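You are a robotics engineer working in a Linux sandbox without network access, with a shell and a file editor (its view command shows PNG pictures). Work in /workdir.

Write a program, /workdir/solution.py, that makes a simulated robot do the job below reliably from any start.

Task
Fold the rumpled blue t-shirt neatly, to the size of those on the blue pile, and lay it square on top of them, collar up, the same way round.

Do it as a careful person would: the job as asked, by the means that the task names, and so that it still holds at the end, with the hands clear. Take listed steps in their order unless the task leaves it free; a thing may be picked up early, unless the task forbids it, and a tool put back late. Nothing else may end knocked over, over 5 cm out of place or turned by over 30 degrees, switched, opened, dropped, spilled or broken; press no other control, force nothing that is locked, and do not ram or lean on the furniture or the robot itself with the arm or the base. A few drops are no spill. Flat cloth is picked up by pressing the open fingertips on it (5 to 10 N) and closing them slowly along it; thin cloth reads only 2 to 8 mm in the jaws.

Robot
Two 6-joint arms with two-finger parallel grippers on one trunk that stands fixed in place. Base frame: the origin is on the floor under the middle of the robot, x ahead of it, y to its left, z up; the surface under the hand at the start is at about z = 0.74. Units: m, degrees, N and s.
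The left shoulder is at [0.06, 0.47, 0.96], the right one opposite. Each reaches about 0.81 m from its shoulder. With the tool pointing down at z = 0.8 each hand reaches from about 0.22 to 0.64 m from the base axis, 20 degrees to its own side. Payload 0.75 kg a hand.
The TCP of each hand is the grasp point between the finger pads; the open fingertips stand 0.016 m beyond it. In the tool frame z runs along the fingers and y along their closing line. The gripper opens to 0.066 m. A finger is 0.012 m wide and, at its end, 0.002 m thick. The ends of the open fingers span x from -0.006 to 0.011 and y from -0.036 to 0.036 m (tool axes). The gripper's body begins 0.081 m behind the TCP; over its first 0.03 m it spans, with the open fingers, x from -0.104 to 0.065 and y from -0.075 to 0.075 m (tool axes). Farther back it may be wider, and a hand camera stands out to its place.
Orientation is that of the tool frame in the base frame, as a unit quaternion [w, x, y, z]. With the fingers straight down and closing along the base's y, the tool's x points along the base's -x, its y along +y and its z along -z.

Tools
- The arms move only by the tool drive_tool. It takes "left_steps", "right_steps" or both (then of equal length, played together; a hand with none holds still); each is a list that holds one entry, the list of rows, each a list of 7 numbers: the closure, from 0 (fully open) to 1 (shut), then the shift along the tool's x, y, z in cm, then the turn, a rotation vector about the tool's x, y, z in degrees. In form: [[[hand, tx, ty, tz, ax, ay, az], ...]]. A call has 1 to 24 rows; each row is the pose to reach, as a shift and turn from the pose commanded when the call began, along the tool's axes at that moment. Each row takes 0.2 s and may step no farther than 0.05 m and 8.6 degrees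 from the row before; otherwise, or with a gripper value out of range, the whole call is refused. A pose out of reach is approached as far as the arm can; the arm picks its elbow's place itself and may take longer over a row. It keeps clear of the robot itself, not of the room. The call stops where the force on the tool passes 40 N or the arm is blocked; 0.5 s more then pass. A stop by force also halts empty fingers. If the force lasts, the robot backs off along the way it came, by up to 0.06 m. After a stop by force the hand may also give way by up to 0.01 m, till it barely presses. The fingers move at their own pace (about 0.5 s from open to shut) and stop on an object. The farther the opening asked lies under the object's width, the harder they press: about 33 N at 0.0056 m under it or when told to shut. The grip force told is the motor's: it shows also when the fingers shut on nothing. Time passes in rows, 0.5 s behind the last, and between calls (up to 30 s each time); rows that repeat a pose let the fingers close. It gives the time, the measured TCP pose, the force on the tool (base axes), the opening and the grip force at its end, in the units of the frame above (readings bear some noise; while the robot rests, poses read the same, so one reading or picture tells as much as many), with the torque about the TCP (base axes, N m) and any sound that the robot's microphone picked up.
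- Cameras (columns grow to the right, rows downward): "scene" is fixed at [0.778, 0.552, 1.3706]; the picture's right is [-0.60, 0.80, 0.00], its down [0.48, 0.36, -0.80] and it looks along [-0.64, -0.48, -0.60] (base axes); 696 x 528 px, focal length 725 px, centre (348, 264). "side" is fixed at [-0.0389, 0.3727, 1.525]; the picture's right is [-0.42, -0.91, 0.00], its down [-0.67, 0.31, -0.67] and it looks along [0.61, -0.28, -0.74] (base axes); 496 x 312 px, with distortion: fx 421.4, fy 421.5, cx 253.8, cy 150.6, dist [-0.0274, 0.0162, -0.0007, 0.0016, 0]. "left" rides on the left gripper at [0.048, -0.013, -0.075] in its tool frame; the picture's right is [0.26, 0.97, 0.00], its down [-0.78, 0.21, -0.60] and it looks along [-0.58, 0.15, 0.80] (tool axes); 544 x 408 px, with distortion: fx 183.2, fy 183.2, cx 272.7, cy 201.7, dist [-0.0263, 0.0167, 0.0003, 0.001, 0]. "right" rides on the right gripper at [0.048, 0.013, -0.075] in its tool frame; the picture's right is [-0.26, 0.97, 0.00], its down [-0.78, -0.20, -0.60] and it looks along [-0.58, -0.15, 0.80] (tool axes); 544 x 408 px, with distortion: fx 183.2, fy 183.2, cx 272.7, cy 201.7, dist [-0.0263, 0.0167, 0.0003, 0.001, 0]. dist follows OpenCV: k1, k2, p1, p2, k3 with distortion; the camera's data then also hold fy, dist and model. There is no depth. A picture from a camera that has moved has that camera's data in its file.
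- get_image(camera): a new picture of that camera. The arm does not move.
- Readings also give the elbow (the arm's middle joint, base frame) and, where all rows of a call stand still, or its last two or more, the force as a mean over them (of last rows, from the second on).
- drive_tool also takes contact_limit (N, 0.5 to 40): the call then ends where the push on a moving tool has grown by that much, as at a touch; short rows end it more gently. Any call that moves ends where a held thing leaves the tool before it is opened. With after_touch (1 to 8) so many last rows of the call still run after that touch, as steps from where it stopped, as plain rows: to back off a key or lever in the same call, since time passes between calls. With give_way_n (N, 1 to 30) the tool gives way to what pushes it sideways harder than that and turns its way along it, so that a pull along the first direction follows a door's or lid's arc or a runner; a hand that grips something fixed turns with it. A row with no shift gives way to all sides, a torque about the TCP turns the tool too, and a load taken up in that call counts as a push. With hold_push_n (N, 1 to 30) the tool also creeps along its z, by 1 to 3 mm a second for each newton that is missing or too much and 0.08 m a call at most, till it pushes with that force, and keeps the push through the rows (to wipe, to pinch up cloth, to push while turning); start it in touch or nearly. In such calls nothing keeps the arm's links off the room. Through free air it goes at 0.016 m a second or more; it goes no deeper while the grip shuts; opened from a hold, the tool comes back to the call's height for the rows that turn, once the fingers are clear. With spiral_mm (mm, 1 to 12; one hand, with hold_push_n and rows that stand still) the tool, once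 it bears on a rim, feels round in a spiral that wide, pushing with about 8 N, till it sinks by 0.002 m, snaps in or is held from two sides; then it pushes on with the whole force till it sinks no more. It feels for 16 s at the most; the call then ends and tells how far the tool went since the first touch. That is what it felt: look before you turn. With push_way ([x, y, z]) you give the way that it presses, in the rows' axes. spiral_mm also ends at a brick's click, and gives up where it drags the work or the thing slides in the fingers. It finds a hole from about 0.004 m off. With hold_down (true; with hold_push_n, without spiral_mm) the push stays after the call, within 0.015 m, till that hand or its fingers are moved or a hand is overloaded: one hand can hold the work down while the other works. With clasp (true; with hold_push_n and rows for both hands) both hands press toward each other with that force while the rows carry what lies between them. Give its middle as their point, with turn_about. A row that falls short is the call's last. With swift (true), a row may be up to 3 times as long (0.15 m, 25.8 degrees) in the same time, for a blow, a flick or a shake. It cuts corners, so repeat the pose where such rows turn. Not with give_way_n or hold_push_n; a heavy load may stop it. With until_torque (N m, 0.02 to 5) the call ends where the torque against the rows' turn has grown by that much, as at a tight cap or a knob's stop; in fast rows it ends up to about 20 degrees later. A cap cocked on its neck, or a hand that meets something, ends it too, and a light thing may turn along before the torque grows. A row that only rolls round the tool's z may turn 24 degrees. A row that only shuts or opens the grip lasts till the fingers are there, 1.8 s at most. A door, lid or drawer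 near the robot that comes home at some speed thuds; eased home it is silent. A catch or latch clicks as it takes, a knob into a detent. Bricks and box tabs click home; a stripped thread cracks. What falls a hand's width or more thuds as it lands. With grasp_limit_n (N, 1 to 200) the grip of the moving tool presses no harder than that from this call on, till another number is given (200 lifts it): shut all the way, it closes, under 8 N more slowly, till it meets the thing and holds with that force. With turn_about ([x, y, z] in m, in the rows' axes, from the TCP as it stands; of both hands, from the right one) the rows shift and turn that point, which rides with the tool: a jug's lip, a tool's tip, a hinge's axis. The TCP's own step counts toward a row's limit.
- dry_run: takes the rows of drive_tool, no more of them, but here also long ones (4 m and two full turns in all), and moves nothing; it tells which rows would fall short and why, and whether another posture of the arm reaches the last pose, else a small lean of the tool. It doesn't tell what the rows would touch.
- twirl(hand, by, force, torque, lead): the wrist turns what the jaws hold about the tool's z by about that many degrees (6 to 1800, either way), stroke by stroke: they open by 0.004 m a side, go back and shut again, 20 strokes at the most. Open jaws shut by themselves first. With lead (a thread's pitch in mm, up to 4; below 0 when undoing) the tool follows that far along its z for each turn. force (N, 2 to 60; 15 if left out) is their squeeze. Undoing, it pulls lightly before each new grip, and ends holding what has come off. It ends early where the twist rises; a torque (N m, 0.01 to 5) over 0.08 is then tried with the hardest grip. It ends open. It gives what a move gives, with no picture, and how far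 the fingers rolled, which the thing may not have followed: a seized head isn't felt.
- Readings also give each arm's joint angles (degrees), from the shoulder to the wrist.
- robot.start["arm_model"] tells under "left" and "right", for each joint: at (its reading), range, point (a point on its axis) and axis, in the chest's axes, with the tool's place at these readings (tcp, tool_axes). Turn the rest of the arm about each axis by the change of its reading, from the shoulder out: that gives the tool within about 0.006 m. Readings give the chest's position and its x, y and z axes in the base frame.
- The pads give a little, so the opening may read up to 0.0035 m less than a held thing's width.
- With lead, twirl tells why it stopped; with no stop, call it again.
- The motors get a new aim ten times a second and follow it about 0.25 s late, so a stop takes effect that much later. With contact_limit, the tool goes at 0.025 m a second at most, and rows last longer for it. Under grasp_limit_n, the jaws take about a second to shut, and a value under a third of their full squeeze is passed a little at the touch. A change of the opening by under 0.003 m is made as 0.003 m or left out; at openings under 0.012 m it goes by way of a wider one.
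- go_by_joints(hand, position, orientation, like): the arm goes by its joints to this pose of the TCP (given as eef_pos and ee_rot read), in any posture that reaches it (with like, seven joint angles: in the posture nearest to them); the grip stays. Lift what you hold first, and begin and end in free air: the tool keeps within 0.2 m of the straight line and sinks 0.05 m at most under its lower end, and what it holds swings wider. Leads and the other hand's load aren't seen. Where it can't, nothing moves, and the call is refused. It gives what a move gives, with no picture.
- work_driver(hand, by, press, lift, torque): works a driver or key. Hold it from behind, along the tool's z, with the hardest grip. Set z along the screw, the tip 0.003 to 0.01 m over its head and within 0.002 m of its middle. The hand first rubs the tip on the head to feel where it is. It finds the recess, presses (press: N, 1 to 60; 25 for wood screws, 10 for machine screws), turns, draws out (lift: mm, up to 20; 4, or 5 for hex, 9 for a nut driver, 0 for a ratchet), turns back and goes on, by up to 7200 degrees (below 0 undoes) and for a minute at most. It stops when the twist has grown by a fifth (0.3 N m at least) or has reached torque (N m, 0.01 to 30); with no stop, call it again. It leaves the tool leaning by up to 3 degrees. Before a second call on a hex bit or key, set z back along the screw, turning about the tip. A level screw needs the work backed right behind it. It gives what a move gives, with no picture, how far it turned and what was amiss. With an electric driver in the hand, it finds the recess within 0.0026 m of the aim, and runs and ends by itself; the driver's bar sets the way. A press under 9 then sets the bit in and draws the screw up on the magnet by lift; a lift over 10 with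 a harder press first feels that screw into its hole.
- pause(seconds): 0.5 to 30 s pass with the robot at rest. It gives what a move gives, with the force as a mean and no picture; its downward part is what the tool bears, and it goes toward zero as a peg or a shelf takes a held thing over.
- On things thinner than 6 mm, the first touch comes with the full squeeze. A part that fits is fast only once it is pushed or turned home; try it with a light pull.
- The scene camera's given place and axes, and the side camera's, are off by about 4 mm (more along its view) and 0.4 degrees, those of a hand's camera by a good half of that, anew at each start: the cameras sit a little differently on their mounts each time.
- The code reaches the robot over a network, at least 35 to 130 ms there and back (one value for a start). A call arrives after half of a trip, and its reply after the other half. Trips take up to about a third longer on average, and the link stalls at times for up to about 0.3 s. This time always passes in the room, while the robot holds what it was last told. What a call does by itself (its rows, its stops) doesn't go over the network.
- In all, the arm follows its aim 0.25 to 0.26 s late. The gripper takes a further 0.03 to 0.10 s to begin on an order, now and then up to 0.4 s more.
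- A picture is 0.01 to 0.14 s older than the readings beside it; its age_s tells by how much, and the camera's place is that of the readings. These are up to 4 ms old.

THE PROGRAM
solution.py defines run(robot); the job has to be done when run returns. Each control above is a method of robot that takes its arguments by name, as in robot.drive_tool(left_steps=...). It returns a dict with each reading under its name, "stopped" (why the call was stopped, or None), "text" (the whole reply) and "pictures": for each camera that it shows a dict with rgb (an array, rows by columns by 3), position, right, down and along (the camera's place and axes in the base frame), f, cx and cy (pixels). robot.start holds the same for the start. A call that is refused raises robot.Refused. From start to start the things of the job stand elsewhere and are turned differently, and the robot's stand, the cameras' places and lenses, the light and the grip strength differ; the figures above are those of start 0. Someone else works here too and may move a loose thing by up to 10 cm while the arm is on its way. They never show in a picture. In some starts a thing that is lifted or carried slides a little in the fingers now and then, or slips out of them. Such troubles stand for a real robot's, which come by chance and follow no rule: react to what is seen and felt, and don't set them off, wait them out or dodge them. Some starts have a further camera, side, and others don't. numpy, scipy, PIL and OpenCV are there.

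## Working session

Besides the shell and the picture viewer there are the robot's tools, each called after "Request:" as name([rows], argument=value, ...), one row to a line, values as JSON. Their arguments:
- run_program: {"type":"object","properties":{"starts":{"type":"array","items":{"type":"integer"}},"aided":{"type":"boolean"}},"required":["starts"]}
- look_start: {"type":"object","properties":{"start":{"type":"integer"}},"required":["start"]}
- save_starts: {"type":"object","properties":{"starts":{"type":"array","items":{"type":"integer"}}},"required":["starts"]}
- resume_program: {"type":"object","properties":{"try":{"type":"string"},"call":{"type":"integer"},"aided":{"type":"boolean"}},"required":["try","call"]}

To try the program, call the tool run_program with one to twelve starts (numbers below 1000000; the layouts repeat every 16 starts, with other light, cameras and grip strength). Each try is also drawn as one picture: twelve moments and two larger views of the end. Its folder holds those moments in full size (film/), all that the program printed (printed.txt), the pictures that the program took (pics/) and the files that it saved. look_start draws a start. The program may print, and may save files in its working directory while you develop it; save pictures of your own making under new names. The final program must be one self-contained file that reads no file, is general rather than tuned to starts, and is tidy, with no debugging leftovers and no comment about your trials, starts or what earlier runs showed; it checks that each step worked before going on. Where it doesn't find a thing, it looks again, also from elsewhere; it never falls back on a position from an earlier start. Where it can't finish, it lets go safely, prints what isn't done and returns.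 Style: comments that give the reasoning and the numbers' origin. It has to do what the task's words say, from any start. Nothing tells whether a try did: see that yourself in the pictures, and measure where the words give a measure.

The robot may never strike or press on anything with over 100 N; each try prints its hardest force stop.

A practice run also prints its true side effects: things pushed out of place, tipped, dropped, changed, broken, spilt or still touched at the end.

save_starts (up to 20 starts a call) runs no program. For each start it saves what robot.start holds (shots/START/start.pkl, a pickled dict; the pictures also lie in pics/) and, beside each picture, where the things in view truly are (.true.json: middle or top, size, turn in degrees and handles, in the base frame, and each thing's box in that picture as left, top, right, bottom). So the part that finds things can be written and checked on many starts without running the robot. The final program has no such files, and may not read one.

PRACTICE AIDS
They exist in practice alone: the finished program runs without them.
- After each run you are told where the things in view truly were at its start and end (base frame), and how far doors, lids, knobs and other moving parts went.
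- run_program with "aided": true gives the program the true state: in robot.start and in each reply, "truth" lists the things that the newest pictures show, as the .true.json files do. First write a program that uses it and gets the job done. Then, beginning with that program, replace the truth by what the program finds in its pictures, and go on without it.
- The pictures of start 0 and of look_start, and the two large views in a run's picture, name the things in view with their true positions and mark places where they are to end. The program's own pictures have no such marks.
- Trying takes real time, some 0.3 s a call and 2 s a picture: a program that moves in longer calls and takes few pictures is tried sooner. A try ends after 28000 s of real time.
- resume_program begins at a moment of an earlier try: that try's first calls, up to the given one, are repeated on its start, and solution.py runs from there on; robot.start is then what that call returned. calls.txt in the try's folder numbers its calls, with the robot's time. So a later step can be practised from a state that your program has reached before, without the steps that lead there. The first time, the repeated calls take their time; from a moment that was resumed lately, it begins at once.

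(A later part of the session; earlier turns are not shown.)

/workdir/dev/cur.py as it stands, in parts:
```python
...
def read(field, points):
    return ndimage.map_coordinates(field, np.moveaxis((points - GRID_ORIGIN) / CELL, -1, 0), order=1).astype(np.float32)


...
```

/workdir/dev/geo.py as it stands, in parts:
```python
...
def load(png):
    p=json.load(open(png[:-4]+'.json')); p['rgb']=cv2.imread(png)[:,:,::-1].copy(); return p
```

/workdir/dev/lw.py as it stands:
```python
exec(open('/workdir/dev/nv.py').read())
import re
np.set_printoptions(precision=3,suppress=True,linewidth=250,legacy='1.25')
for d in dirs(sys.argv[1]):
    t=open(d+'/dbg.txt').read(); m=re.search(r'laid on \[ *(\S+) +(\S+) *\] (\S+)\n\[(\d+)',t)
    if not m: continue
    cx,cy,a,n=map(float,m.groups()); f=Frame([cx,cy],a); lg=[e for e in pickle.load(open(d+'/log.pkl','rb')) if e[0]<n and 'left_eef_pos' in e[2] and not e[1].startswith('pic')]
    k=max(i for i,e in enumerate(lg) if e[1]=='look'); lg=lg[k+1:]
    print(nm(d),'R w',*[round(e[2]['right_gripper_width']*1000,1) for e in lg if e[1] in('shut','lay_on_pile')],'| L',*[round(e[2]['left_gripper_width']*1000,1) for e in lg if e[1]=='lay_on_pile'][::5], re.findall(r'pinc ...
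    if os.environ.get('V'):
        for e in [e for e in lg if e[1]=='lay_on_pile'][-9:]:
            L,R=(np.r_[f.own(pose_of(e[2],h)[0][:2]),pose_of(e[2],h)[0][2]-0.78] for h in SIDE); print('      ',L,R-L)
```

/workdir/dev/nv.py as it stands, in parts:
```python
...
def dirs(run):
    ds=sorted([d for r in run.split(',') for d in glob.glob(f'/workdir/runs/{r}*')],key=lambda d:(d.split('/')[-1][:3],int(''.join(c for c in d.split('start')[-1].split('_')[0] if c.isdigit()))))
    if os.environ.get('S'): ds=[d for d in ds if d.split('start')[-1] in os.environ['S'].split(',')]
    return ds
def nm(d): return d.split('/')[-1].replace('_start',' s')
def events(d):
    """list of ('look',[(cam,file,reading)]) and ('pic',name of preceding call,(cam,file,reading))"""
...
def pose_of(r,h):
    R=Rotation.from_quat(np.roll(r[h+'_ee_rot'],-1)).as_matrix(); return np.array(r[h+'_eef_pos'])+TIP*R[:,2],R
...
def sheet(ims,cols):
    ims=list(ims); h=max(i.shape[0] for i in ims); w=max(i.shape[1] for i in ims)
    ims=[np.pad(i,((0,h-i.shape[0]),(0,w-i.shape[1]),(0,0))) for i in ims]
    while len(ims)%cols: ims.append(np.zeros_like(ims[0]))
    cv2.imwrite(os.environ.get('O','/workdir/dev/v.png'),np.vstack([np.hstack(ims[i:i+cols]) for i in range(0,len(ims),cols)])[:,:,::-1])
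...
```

View /workdir/dev/v.png

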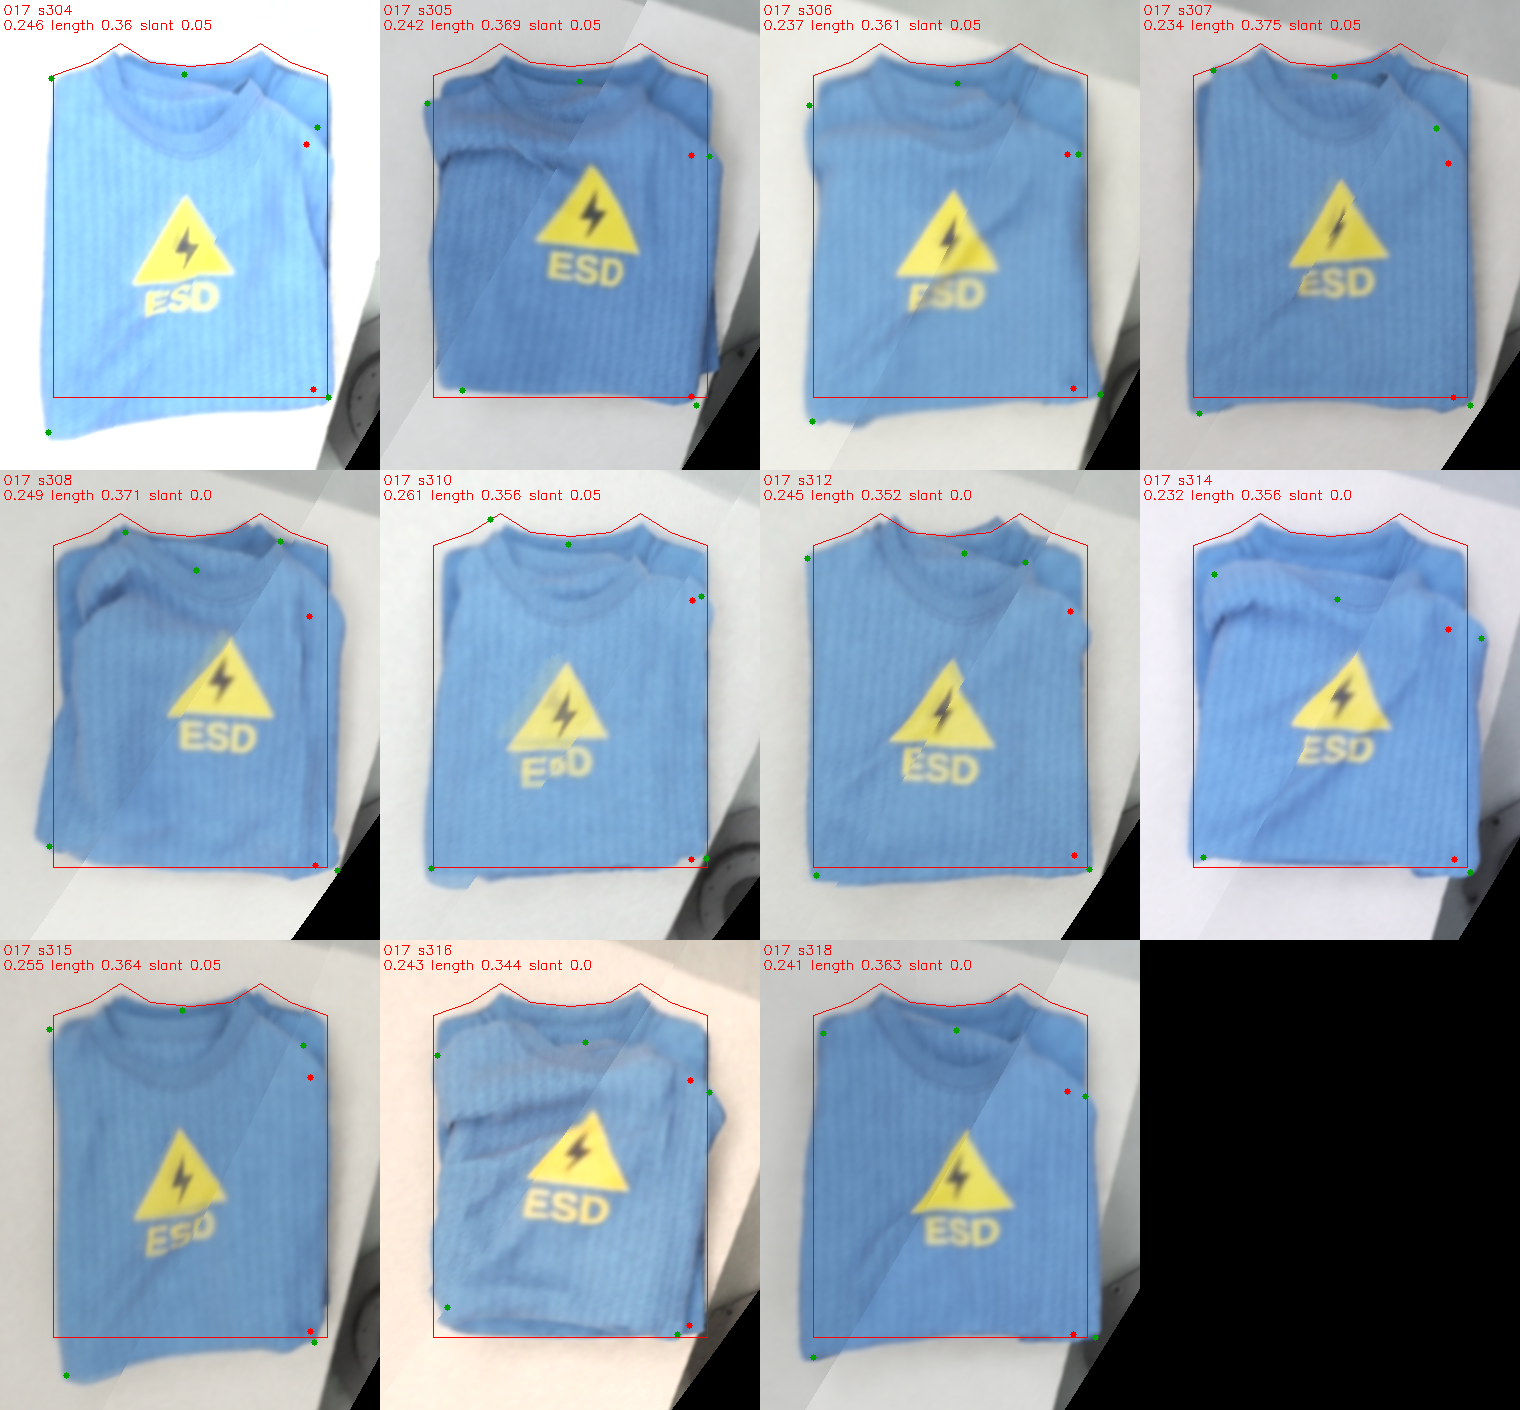

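```bash
cd /workdir; V=1 python dev/lw.py 017; ls runs/017_start304 runs/017_start304/film
```

```text
017 s304 R w 7.0 7.0 6.8 6.7 6.7 6.5 6.3 6.3 6.3 6.1 6.1 6.1 6.1 6.1 6.1 6.3 6.1 | L 3.4 3.6 3.4 [ 0.01  -0.004] [ 0.008 -0.004]
       [-0.141 -0.092  0.49 ] [0.241 0.004 0.013]
       [-0.152 -0.001  0.417] [ 0.245 -0.001 -0.005]
       [-0.158  0.081  0.336] [ 0.249  0.    -0.002]
       [-0.162  0.154  0.255] [ 0.248 -0.002 -0.002]
       [-0.163  0.118  0.187] [ 0.247 -0.001  0.003]
       [-0.169  0.025  0.099] [ 0.247 -0.005 -0.014]
       [-0.168 -0.064  0.049] [0.246 0.    0.005]
       [-0.171 -0.12   0.026] [0.247 0.006 0.005]
       [-0.169 -0.123  0.03 ] [0.246 0.007 0.002]
017 s305 R w 7.3 7.3 7.0 7.0 7.0 6.6 4.2 4.2 4.2 4.2 4.2 4.2 4.2 4.2 4.2 4.2 | L 1.8 2.1 1.8 [ 0.002 -0.   ] [0.006 0.004]
       [-0.149 -0.1    0.525] [0.236 0.002 0.011]
       [-0.146 -0.093  0.49 ] [0.235 0.003 0.016]
       [-0.158 -0.002  0.415] [ 0.242 -0.001 -0.007]
       [-0.161  0.078  0.339] [ 0.242  0.001 -0.003]
       [-0.163  0.154  0.252] [ 0.239 -0.001 -0.002]
       [-0.169  0.117  0.19 ] [ 0.241 -0.     0.002]
       [-0.175  0.022  0.096] [ 0.244 -0.002 -0.015]
       [-0.174 -0.064  0.052] [ 0.244 -0.003  0.005]
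       [-0.176 -0.121  0.024] [0.241 0.001 0.006]
017 s306 R w 7.1 7.1 6.8 6.8 6.8 6.5 6.2 6.2 6.2 6.2 6.2 6.2 6.2 6.2 6.2 6.2 6.2 | L 4.7 4.0 4.0 [ 0.004 -0.   ] [ 0.012 -0.   ]
       [-0.137 -0.091  0.48 ] [0.227 0.001 0.026]
       [-0.154 -0.     0.416] [ 0.239  0.    -0.007]
       [-0.16   0.079  0.346] [ 0.24   0.001 -0.01 ]
       [-0.161  0.152  0.258] [ 0.24  -0.    -0.007]
       [-0.164  0.116  0.186] [ 0.239 -0.001  0.005]
       [-0.169  0.024  0.095] [ 0.238 -0.006 -0.011]
       [-0.17  -0.065  0.05 ] [0.238 0.    0.006]
       [-0.171 -0.121  0.026] [0.237 0.006 0.006]
       [-0.168 -0.123  0.031] [0.234 0.006 0.002]
017 s307 R w 7.3 7.3 6.6 6.6 6.6 6.3 5.9 5.9 5.9 5.9 5.9 5.9 5.9 5.9 5.9 5.9 5.6 | L 3.3 3.3 3.0 [-0. -0.] [0.006 0.004]
       [-0.145 -0.091  0.478] [0.225 0.    0.027]
       [-0.164 -0.001  0.42 ] [ 0.237  0.    -0.01 ]
       [-0.166  0.077  0.342] [ 0.236  0.002 -0.009]
       [-0.168  0.154  0.254] [ 0.235 -0.001 -0.001]
       [-0.173  0.114  0.187] [0.237 0.002 0.003]
       [-0.176  0.024  0.1  ] [ 0.235 -0.005 -0.015]
       [-0.178 -0.065  0.048] [ 0.235 -0.     0.006]
       [-0.178 -0.12   0.027] [0.232 0.004 0.004]
       [-0.177 -0.123  0.03 ] [0.233 0.006 0.002]
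017 s308 R w 6.7 6.7 6.5 6.5 6.5 6.1 4.7 4.7 4.7 4.5 4.5 4.5 4.5 4.5 4.5 4.5 4.3 | L 3.4 3.2 3.1 [-0.    -0.002] [-0.002 -0.002]
       [-0.174 -0.092  0.498] [0.246 0.002 0.007]
       [-0.179 -0.001  0.409] [0.25  0.    0.001]
       [-0.176  0.079  0.335] [ 0.247 -0.001 -0.001]
       [-0.178  0.153  0.255] [0.249 0.001 0.003]
       [-0.181  0.115  0.19 ] [ 0.25   0.001 -0.004]
       [-0.178  0.024  0.095] [ 0.251 -0.005 -0.011]
       [-0.177 -0.063  0.053] [ 0.249 -0.001  0.002]
       [-0.176 -0.12   0.025] [0.247 0.004 0.006]
       [-0.175 -0.125  0.027] [0.249 0.006 0.009]
017 s310 R w 6.5 6.5 5.9 5.9 5.9 5.5 3.6 3.6 3.6 3.6 3.6 3.6 3.6 3.6 3.6 3.4 | L 2.1 1.9 1.9 [ 0.012 -0.004] [ 0.002 -0.004]
       [-0.137 -0.099  0.524] [0.256 0.003 0.008]
       [-0.133 -0.093  0.473] [0.25  0.005 0.027]
       [-0.15   0.002  0.41 ] [ 0.261 -0.005  0.004]
       [-0.162  0.08   0.36 ] [ 0.269  0.003 -0.026]
       [-0.16   0.154  0.255] [ 0.264 -0.004 -0.002]
       [-0.162  0.116  0.184] [ 0.26  -0.     0.002]
       [-0.167  0.024  0.099] [ 0.262 -0.004 -0.013]
       [-0.169 -0.062  0.048] [ 0.263 -0.     0.008]
       [-0.169 -0.121  0.024] [ 0.259 -0.001  0.005]
017 s312 R w 6.8 6.8 6.5 6.5 6.5 4.0 3.8 3.8 3.8 3.8 3.8 3.8 3.6 3.6 3.6 3.4 3.4 | L 5.0 4.7 4.5 [ 0.012 -0.006] [ 0.012 -0.002]
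       [-0.162 -0.091  0.49 ] [0.238 0.003 0.015]
       [-0.172 -0.     0.416] [ 0.248 -0.001 -0.007]
       [-0.169  0.079  0.336] [ 0.246 -0.001 -0.002]
       [-0.17   0.153  0.255] [ 0.246 -0.    -0.001]
       [-0.17   0.117  0.188] [0.244 0.001 0.003]
       [-0.171  0.024  0.096] [ 0.248 -0.006 -0.014]
       [-0.169 -0.063  0.05 ] [0.247 0.    0.006]
       [-0.17  -0.12   0.026] [0.247 0.003 0.006]
       [-0.165 -0.124  0.032] [0.245 0.004 0.003]
017 s314 R w 3.5 4.3 5.1 5.1 5.1 5.1 5.1 5.1 5.1 5.1 5.1 5.1 5.1 5.1 5.1 5.1 5.1 5.1 5.1 | L 5.1 3.2 3.2 [-0.004 -0.002] [ 0.03 -0.01]
       [-0.167 -0.091  0.494] [0.227 0.    0.011]
       [-0.171 -0.001  0.414] [ 0.232  0.002 -0.004]
       [-0.172  0.077  0.334] [ 0.234  0.    -0.002]
       [-0.172  0.154  0.254] [ 0.234 -0.002 -0.003]
       [-0.171  0.117  0.192] [ 0.232 -0.002 -0.001]
       [-0.173  0.023  0.092] [ 0.234 -0.001 -0.006]
       [-0.17  -0.064  0.049] [ 0.232 -0.001  0.006]
       [-0.17  -0.123  0.026] [0.231 0.007 0.005]
       [-0.169 -0.124  0.027] [0.23  0.006 0.006]
017 s315 R w 6.0 6.2 5.8 5.8 5.8 3.6 3.6 3.6 3.6 3.6 3.6 3.6 3.6 3.6 3.6 3.6 | L 3.4 3.4 3.4 [ 0.006 -0.002] [-0.002  0.002]
       [-0.143 -0.097  0.526] [0.251 0.005 0.006]
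       [-0.146 -0.091  0.493] [0.253 0.002 0.013]
       [-0.155  0.001  0.414] [ 0.256 -0.    -0.005]
       [-0.157  0.08   0.334] [ 0.255 -0.001  0.   ]
       [-0.163  0.153  0.255] [ 0.256  0.    -0.002]
       [-0.166  0.116  0.187] [0.256 0.    0.002]
       [-0.169  0.023  0.103] [ 0.255 -0.005 -0.018]
       [-0.173 -0.064  0.047] [ 0.256 -0.     0.007]
       [-0.171 -0.12   0.03 ] [ 0.254  0.    -0.   ]
017 s316 R w 2.2 4.8 7.2 7.2 7.2 7.2 3.8 3.8 3.8 3.6 3.6 3.6 3.6 3.6 3.6 3.6 3.6 3.6 3.6 3.6 | L 1.9 2.2 1.9 [ 0.022 -0.002] [0.03  0.004]
       [-0.167 -0.1    0.523] [0.237 0.003 0.011]
       [-0.162 -0.094  0.496] [0.238 0.005 0.007]
       [-0.164  0.001  0.409] [ 0.244 -0.003  0.002]
       [-0.164  0.08   0.337] [ 0.241 -0.002 -0.005]
       [-0.165  0.153  0.252] [0.241 0.004 0.003]
       [-0.166  0.114  0.189] [0.243 0.001 0.   ]
       [-0.165  0.025  0.096] [ 0.244 -0.004 -0.015]
       [-0.166 -0.063  0.053] [ 0.246 -0.003  0.005]
       [-0.165 -0.119  0.026] [ 0.246 -0.     0.003]
017 s318 R w 7.0 7.0 6.7 7.0 6.7 4.0 4.0 4.0 4.0 4.0 4.0 4.0 4.0 4.0 4.0 3.7 3.7 | L 3.2 3.0 3.0 [ 0.006 -0.   ] [ 0.012 -0.002]
       [-0.169 -0.092  0.495] [0.233 0.002 0.009]
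       [-0.172 -0.003  0.412] [ 0.24   0.005 -0.002]
       [-0.173  0.077  0.332] [0.24  0.    0.001]
       [-0.174  0.154  0.255] [ 0.239 -0.001 -0.   ]
       [-0.176  0.117  0.188] [ 0.241 -0.002  0.   ]
       [-0.174  0.024  0.099] [ 0.246 -0.004 -0.013]
       [-0.172 -0.059  0.052] [ 0.243 -0.004  0.001]
       [-0.174 -0.119  0.025] [0.242 0.003 0.006]
       [-0.174 -0.123  0.027] [0.243 0.006 0.006]
runs/017_start304:
calls.txt
dbg.txt
film
film.png
log.pkl
pics
printed.txt
solution.py

runs/017_start304/film:
00_0s.png
01_31s.png
02_44s.png
03_62s.png
04_79s.png
05_96s.png
06_124s.png
07_148s.png
08_184s.png
09_226s.png
10_253s.png
11_304s.png
```

```bash
cd /workdir; ls runs | tr '\n' ' '; echo; for s in 304 312; do grep -E "^\[" runs/017_start$s/dbg.txt | awk '{n=$2; r=$4; if(n!=p){printf "%s %s %s %s | ", $1, n, $3, r}; p=n}' | fold -w 220; echo; done; nproc; python -c "import mujoco" ; python -c "import numba"; which gcc g++ cc clang
```

```text
002_start0 003_start2 003_start3 003_start4 003_start7 004_start0 004_start11 004_start14 004_start15 004_start2 004_start3 004_start4 004_start5 004_start6 004_start7 004_start8 004_start9 005_start0 005_start11 005_start14 005_start15 005_start2 005_start3 005_start4 005_start5 005_start6 005_start7 005_start8 005_start9 006_start0 006_start11 006_start14 006_start15 006_start2 006_start3 006_start4 006_start5 006_start6 006_start7 006_start8 006_start9 007_start0 007_start11 007_start14 007_start15 007_start2 007_start3 007_start4 007_start5 007_start6 007_start7 007_start8 007_start9 008_start0 008_start15 008_start5 008_start8 009_start0 009_start11 009_start14 009_start15 009_start2 009_start3 009_start4 009_start5 009_start6 009_start7 009_start8 009_start9 010_start4 011_start0 011_start11 011_start14 011_start15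 011_start2 011_start3 011_start4 011_start5 011_start6 011_start7 011_start8 011_start9 012_start0 012_start11 012_start14 012_start15 012_start2 012_start3 012_start4 012_start5 012_start6 012_start7 012_start8 012_start9 013_start100 013_start106 013_start108 013_start109 013_start112 013_start97 014_start0 015_start1 016_start208 016_start209 016_start210 016_start211 016_start212 016_start213 016_start215 016_start217 016_start218 016_start220 016_start221 016_start223 017_start304 017_start305 017_start306 017_start307 017_start308 017_start310 017_start312 017_start314 017_start315 017_start316 017_start318 017_start319 
[1 look t=1.8 real=3] | [7 pinch t=7.6 real=20] | [15 shut t=18.4 real=280] | [16 spread_out t=19.5 real=322] | [22 release t=33.0 real=721] | [23 look t=36.3 real=843] | [28 pinch t=40.9 real=1007] | [34 shut t=45.9 rea
l=1171] | [36 fold_in_half t=48.5 real=1243] | [49 release t=70.4 real=1610] | [50 look t=74.0 real=1615] | [56 push t=79.3 real=1629] | [60 look t=88.8 real=1647] | [64 push t=94.2 real=1657] | [68 look t=104.0 real=167
7] | [72 push t=108.7 real=1686] | [76 look t=118.8 real=1706] | [80 push t=123.9 real=1715] | [84 look t=133.0 real=1732] | [88 push t=138.3 real=1742] | [92 look t=147.6 real=1763] | [102 pinch t=155.9 real=1783] | [11
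0 shut t=166.1 real=1945] | [111 hang_by_foot t=167.8 real=1979] | [121 release t=183.9 real=2275] | [122 look t=187.2 real=2280] | [128 pinch t=192.0 real=2292] | [134 shut t=204.1 real=2457] | [135 pinch t=206.8 real=2
492] | [141 shut t=212.8 real=2593] | [142 lay_on_pile t=214.0 real=2612] | [169 release t=240.7 real=3161] | [172 lay_on_pile t=248.5 real=3224] | [173 look t=251.2 real=3229] | [179 push t=256.2 real=3240] | [183 look 
t=266.3 real=3330] | [187 push t=271.7 real=3341] | [191 look t=282.5 real=3490] | [195 push t=288.8 real=3501] | [199 look t=297.5 real=3559] | 
[1 look t=1.8 real=3] | [7 pinch t=7.9 real=19] | [15 shut t=19.8 real=313] | [16 spread_out t=21.0 real=396] | [22 release t=34.3 real=818] | [23 look t=37.5 real=910] | [28 pinch t=42.3 real=1052] | [34 shut t=52.4 rea
l=1275] | [35 fold_in_half t=54.1 real=1308] | [48 release t=76.2 real=1664] | [49 look t=79.8 real=1669] | [55 push t=85.6 real=1682] | [59 look t=95.3 real=1701] | [63 push t=102.4 real=1714] | [67 look t=112.1 real=17
32] | [71 push t=117.1 real=1741] | [75 look t=126.0 real=1755] | [79 push t=131.9 real=1765] | [83 look t=142.4 real=1783] | [93 pinch t=151.2 real=1804] | [101 shut t=157.2 real=1908] | [102 hang_by_foot t=158.4 real=1
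935] | [112 release t=174.7 real=2251] | [113 look t=177.6 real=2255] | [119 pinch t=182.5 real=2267] | [125 shut t=195.1 real=2545] | [126 pinch t=197.9 real=2610] | [132 shut t=209.2 real=2914] | [133 lay_on_pile t=210
.4 real=2945] | [160 release t=238.9 real=3512] | [163 lay_on_pile t=251.5 real=3615] | [164 look t=254.3 real=3618] | [170 push t=259.6 real=3630] | [174 look t=270.0 real=3696] | [178 push t=275.2 real=3705] | [182 loo
k t=284.3 real=3750] | [186 push t=291.0 real=3760] | [190 look t=301.2 real=3804] | [194 push t=305.9 real=3812] | [198 look t=317.4 real=4023] | 
2Traceback (most recent call last):
  File "<string>", line 1, in <module>
    import numba
ModuleNotFoundError: No module named 'numba'
which: no gcc in (/usr/local/sbin:/usr/local/bin:/usr/sbin:/usr/bin:/sbin:/bin)
which: no g++ in (/usr/local/sbin:/usr/local/bin:/usr/sbin:/usr/bin:/sbin:/bin)
which: no cc in (/usr/local/sbin:/usr/local/bin:/usr/sbin:/usr/bin:/sbin:/bin)
which: no clang in (/usr/local/sbin:/usr/local/bin:/usr/sbin:/usr/bin:/sbin:/bin)
```

```bash
cd /workdir; cat dev/hang.py; ls runs/017_start304/pics | tail -32 | tr '\n' ' '; for s in 304 305 306 307 308 310 312 314 315 316 318 319; do echo -n "$s side: "; ls runs/017_start$s/pics | grep -c side; done
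```

```text
exec(open('/workdir/dev/nv.py').read())
def proj(p,pts):
    A=np.array([p['right'],p['down'],p['along']]).T; l=(pts-np.array(p['position']))@A; x,y=l[...,0]/np.maximum(l[...,2],1e-6),l[...,1]/np.maximum(l[...,2],1e-6)
    r2=np.minimum(x*x+y*y,5); k1,k2,p1,p2,k3=p.get('dist',[0]*5); k=1+r2*(k1+r2*k2)
    return np.stack([x*k*p['f']+p['cx'],y*k*p.get('fy',p['f'])+p['cy']],-1).astype(np.float32)
ims=[]
for d in dirs(sys.argv[1]):
    if 'laid on' not in open(d+'/dbg.txt').read(): continue
    ev=[g for k,g in events(d) if k=='lay_on_pile']; its=[it for g in ev for it in g if it[0] in('scene','side')][:4]
    for it in its:
        p=load(it[1]); L,R=pose_of(it[2],'left')[0],pose_of(it[2],'right')[0]; f=Frame(L[:2],heading(R[:2]-L[:2])); res=0.0012
        Z,U=np.meshgrid(np.arange(L[2]+0.05,0.74,-res),np.arange(0.45,-0.15,-res),indexing='ij'); pts=np.dstack([f.at(U,0),Z])
        im=cv2.remap(p['rgb'],proj(p,pts),None,cv2.INTER_LINEAR).copy()
        if (im.sum(-1)>0).mean()<0.15: continue
        px=lambda u,z:(int((0.45-u)/res),int((L[2]+0.05-z)/res))
        cv2.line(im,px(0,L[2]),px(0,0.74),(255,0,0),1); cv2.circle(im,px(0,L[2]),3,(255,0,0),-1); cv2.circle(im,px(np.linalg.norm(R[:2]-L[:2]),R[2]),3,(255,0,0),-1)
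        for k in np.arange(0,0.6,0.1): cv2.line(im,px(0.01,L[2]-k),px(-0.05,L[2]-k),(255,0,0),1)
        cv2.putText(im,nm(d)+' '+os.path.basename(it[1]),(3,14),0,0.5,(255,0,0),1); ims.append(im)
sheet(ims,int(sys.argv[2]))
188_right.json 188_right.png 194_side.json 194_side.png 195_left.json 195_left.png 196_right.json 196_right.png 203_right.json 203_right.png 205_right.json 205_right.png 206_scene.json 206_scene.png 207_side.json 207_side.png 213_right.json 213_right.png 216_right.json 216_right.png 223_right.json 223_right.png 225_right.json 225_right.png 232_right.json 232_right.png 234_right.json 234_right.png 236_right.json 236_right.png 238_right.json 238_right.png 304 side: 10
305 side: 10
306 side: 10
307 side: 10
308 side: 10
310 side: 10
312 side: 10
314 side: 10
315 side: 10
316 side: 10
318 side: 10
319 side: 4
```

View /workdir/dev/v.png

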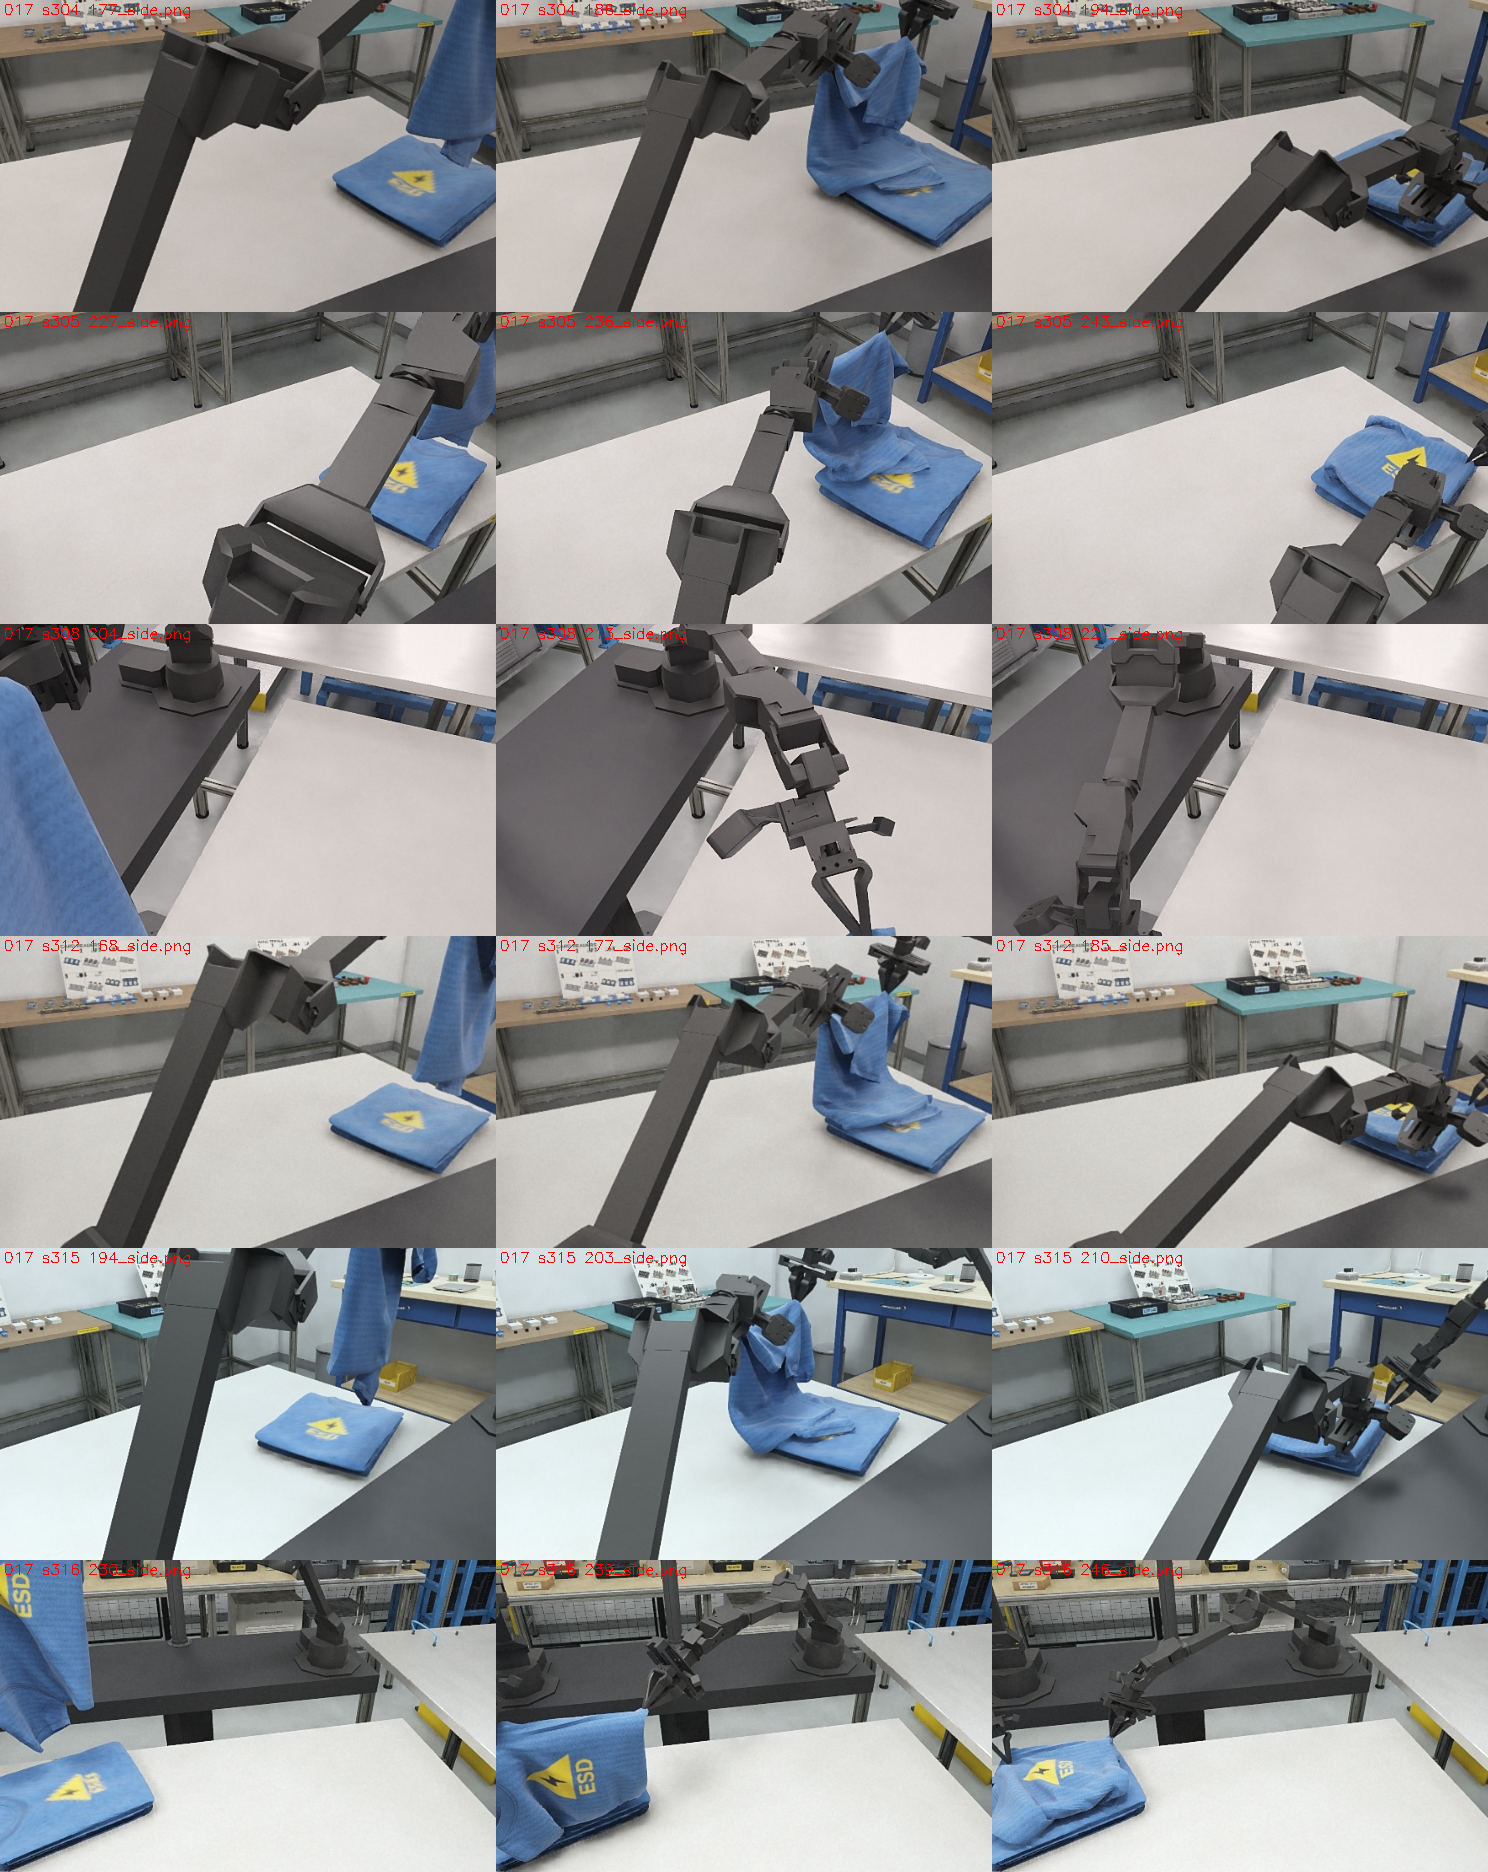

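```bash
cd /workdir; cat > dev/zs.py <<'E'
exec(open('/workdir/dev/nv.py').read())
def proj(p,pts):
    A=np.array([p['right'],p['down'],p['along']]).T; l=(pts-np.array(p['position']))@A; x,y=l[...,0]/np.maximum(l[...,2],1e-6),l[...,1]/np.maximum(l[...,2],1e-6)
    return np.stack([x*p['f']+p['cx'],y*p.get('fy',p['f'])+p['cy']],-1)
ims=[]; cam,idx=sys.argv[2].split(':')
for d in dirs(sys.argv[1]):
    its=[it for k,g in events(d) if k=='lay_on_pile' for it in g if it[0]==cam]
    if len(its)<=int(idx): continue
    it=its[int(idx)]; p=load(it[1]); m=(pose_of(it[2],'left')[0]+pose_of(it[2],'right')[0])/2; m[2]=(m[2]+0.76)/2
    c=proj(p,m); r=0.27*p['f']/np.linalg.norm(m-p['position']); k=250/r
    im=cv2.warpAffine(p['rgb'],np.array([[k,0,250-k*c[0]],[0,k,250-k*c[1]]]),(500,500),flags=cv2.INTER_CUBIC)
    if (im.sum(-1)>0).mean()<0.3: continue
    cv2.putText(im,nm(d),(3,14),0,0.5,(255,0,0),1); ims.append(im)
sheet(ims,int(sys.argv[3]))
E
python dev/zs.py 017 side:1 3; O=dev/v2.png P=1 python dev/stk.py 017 3
```

```text
(no output)
```

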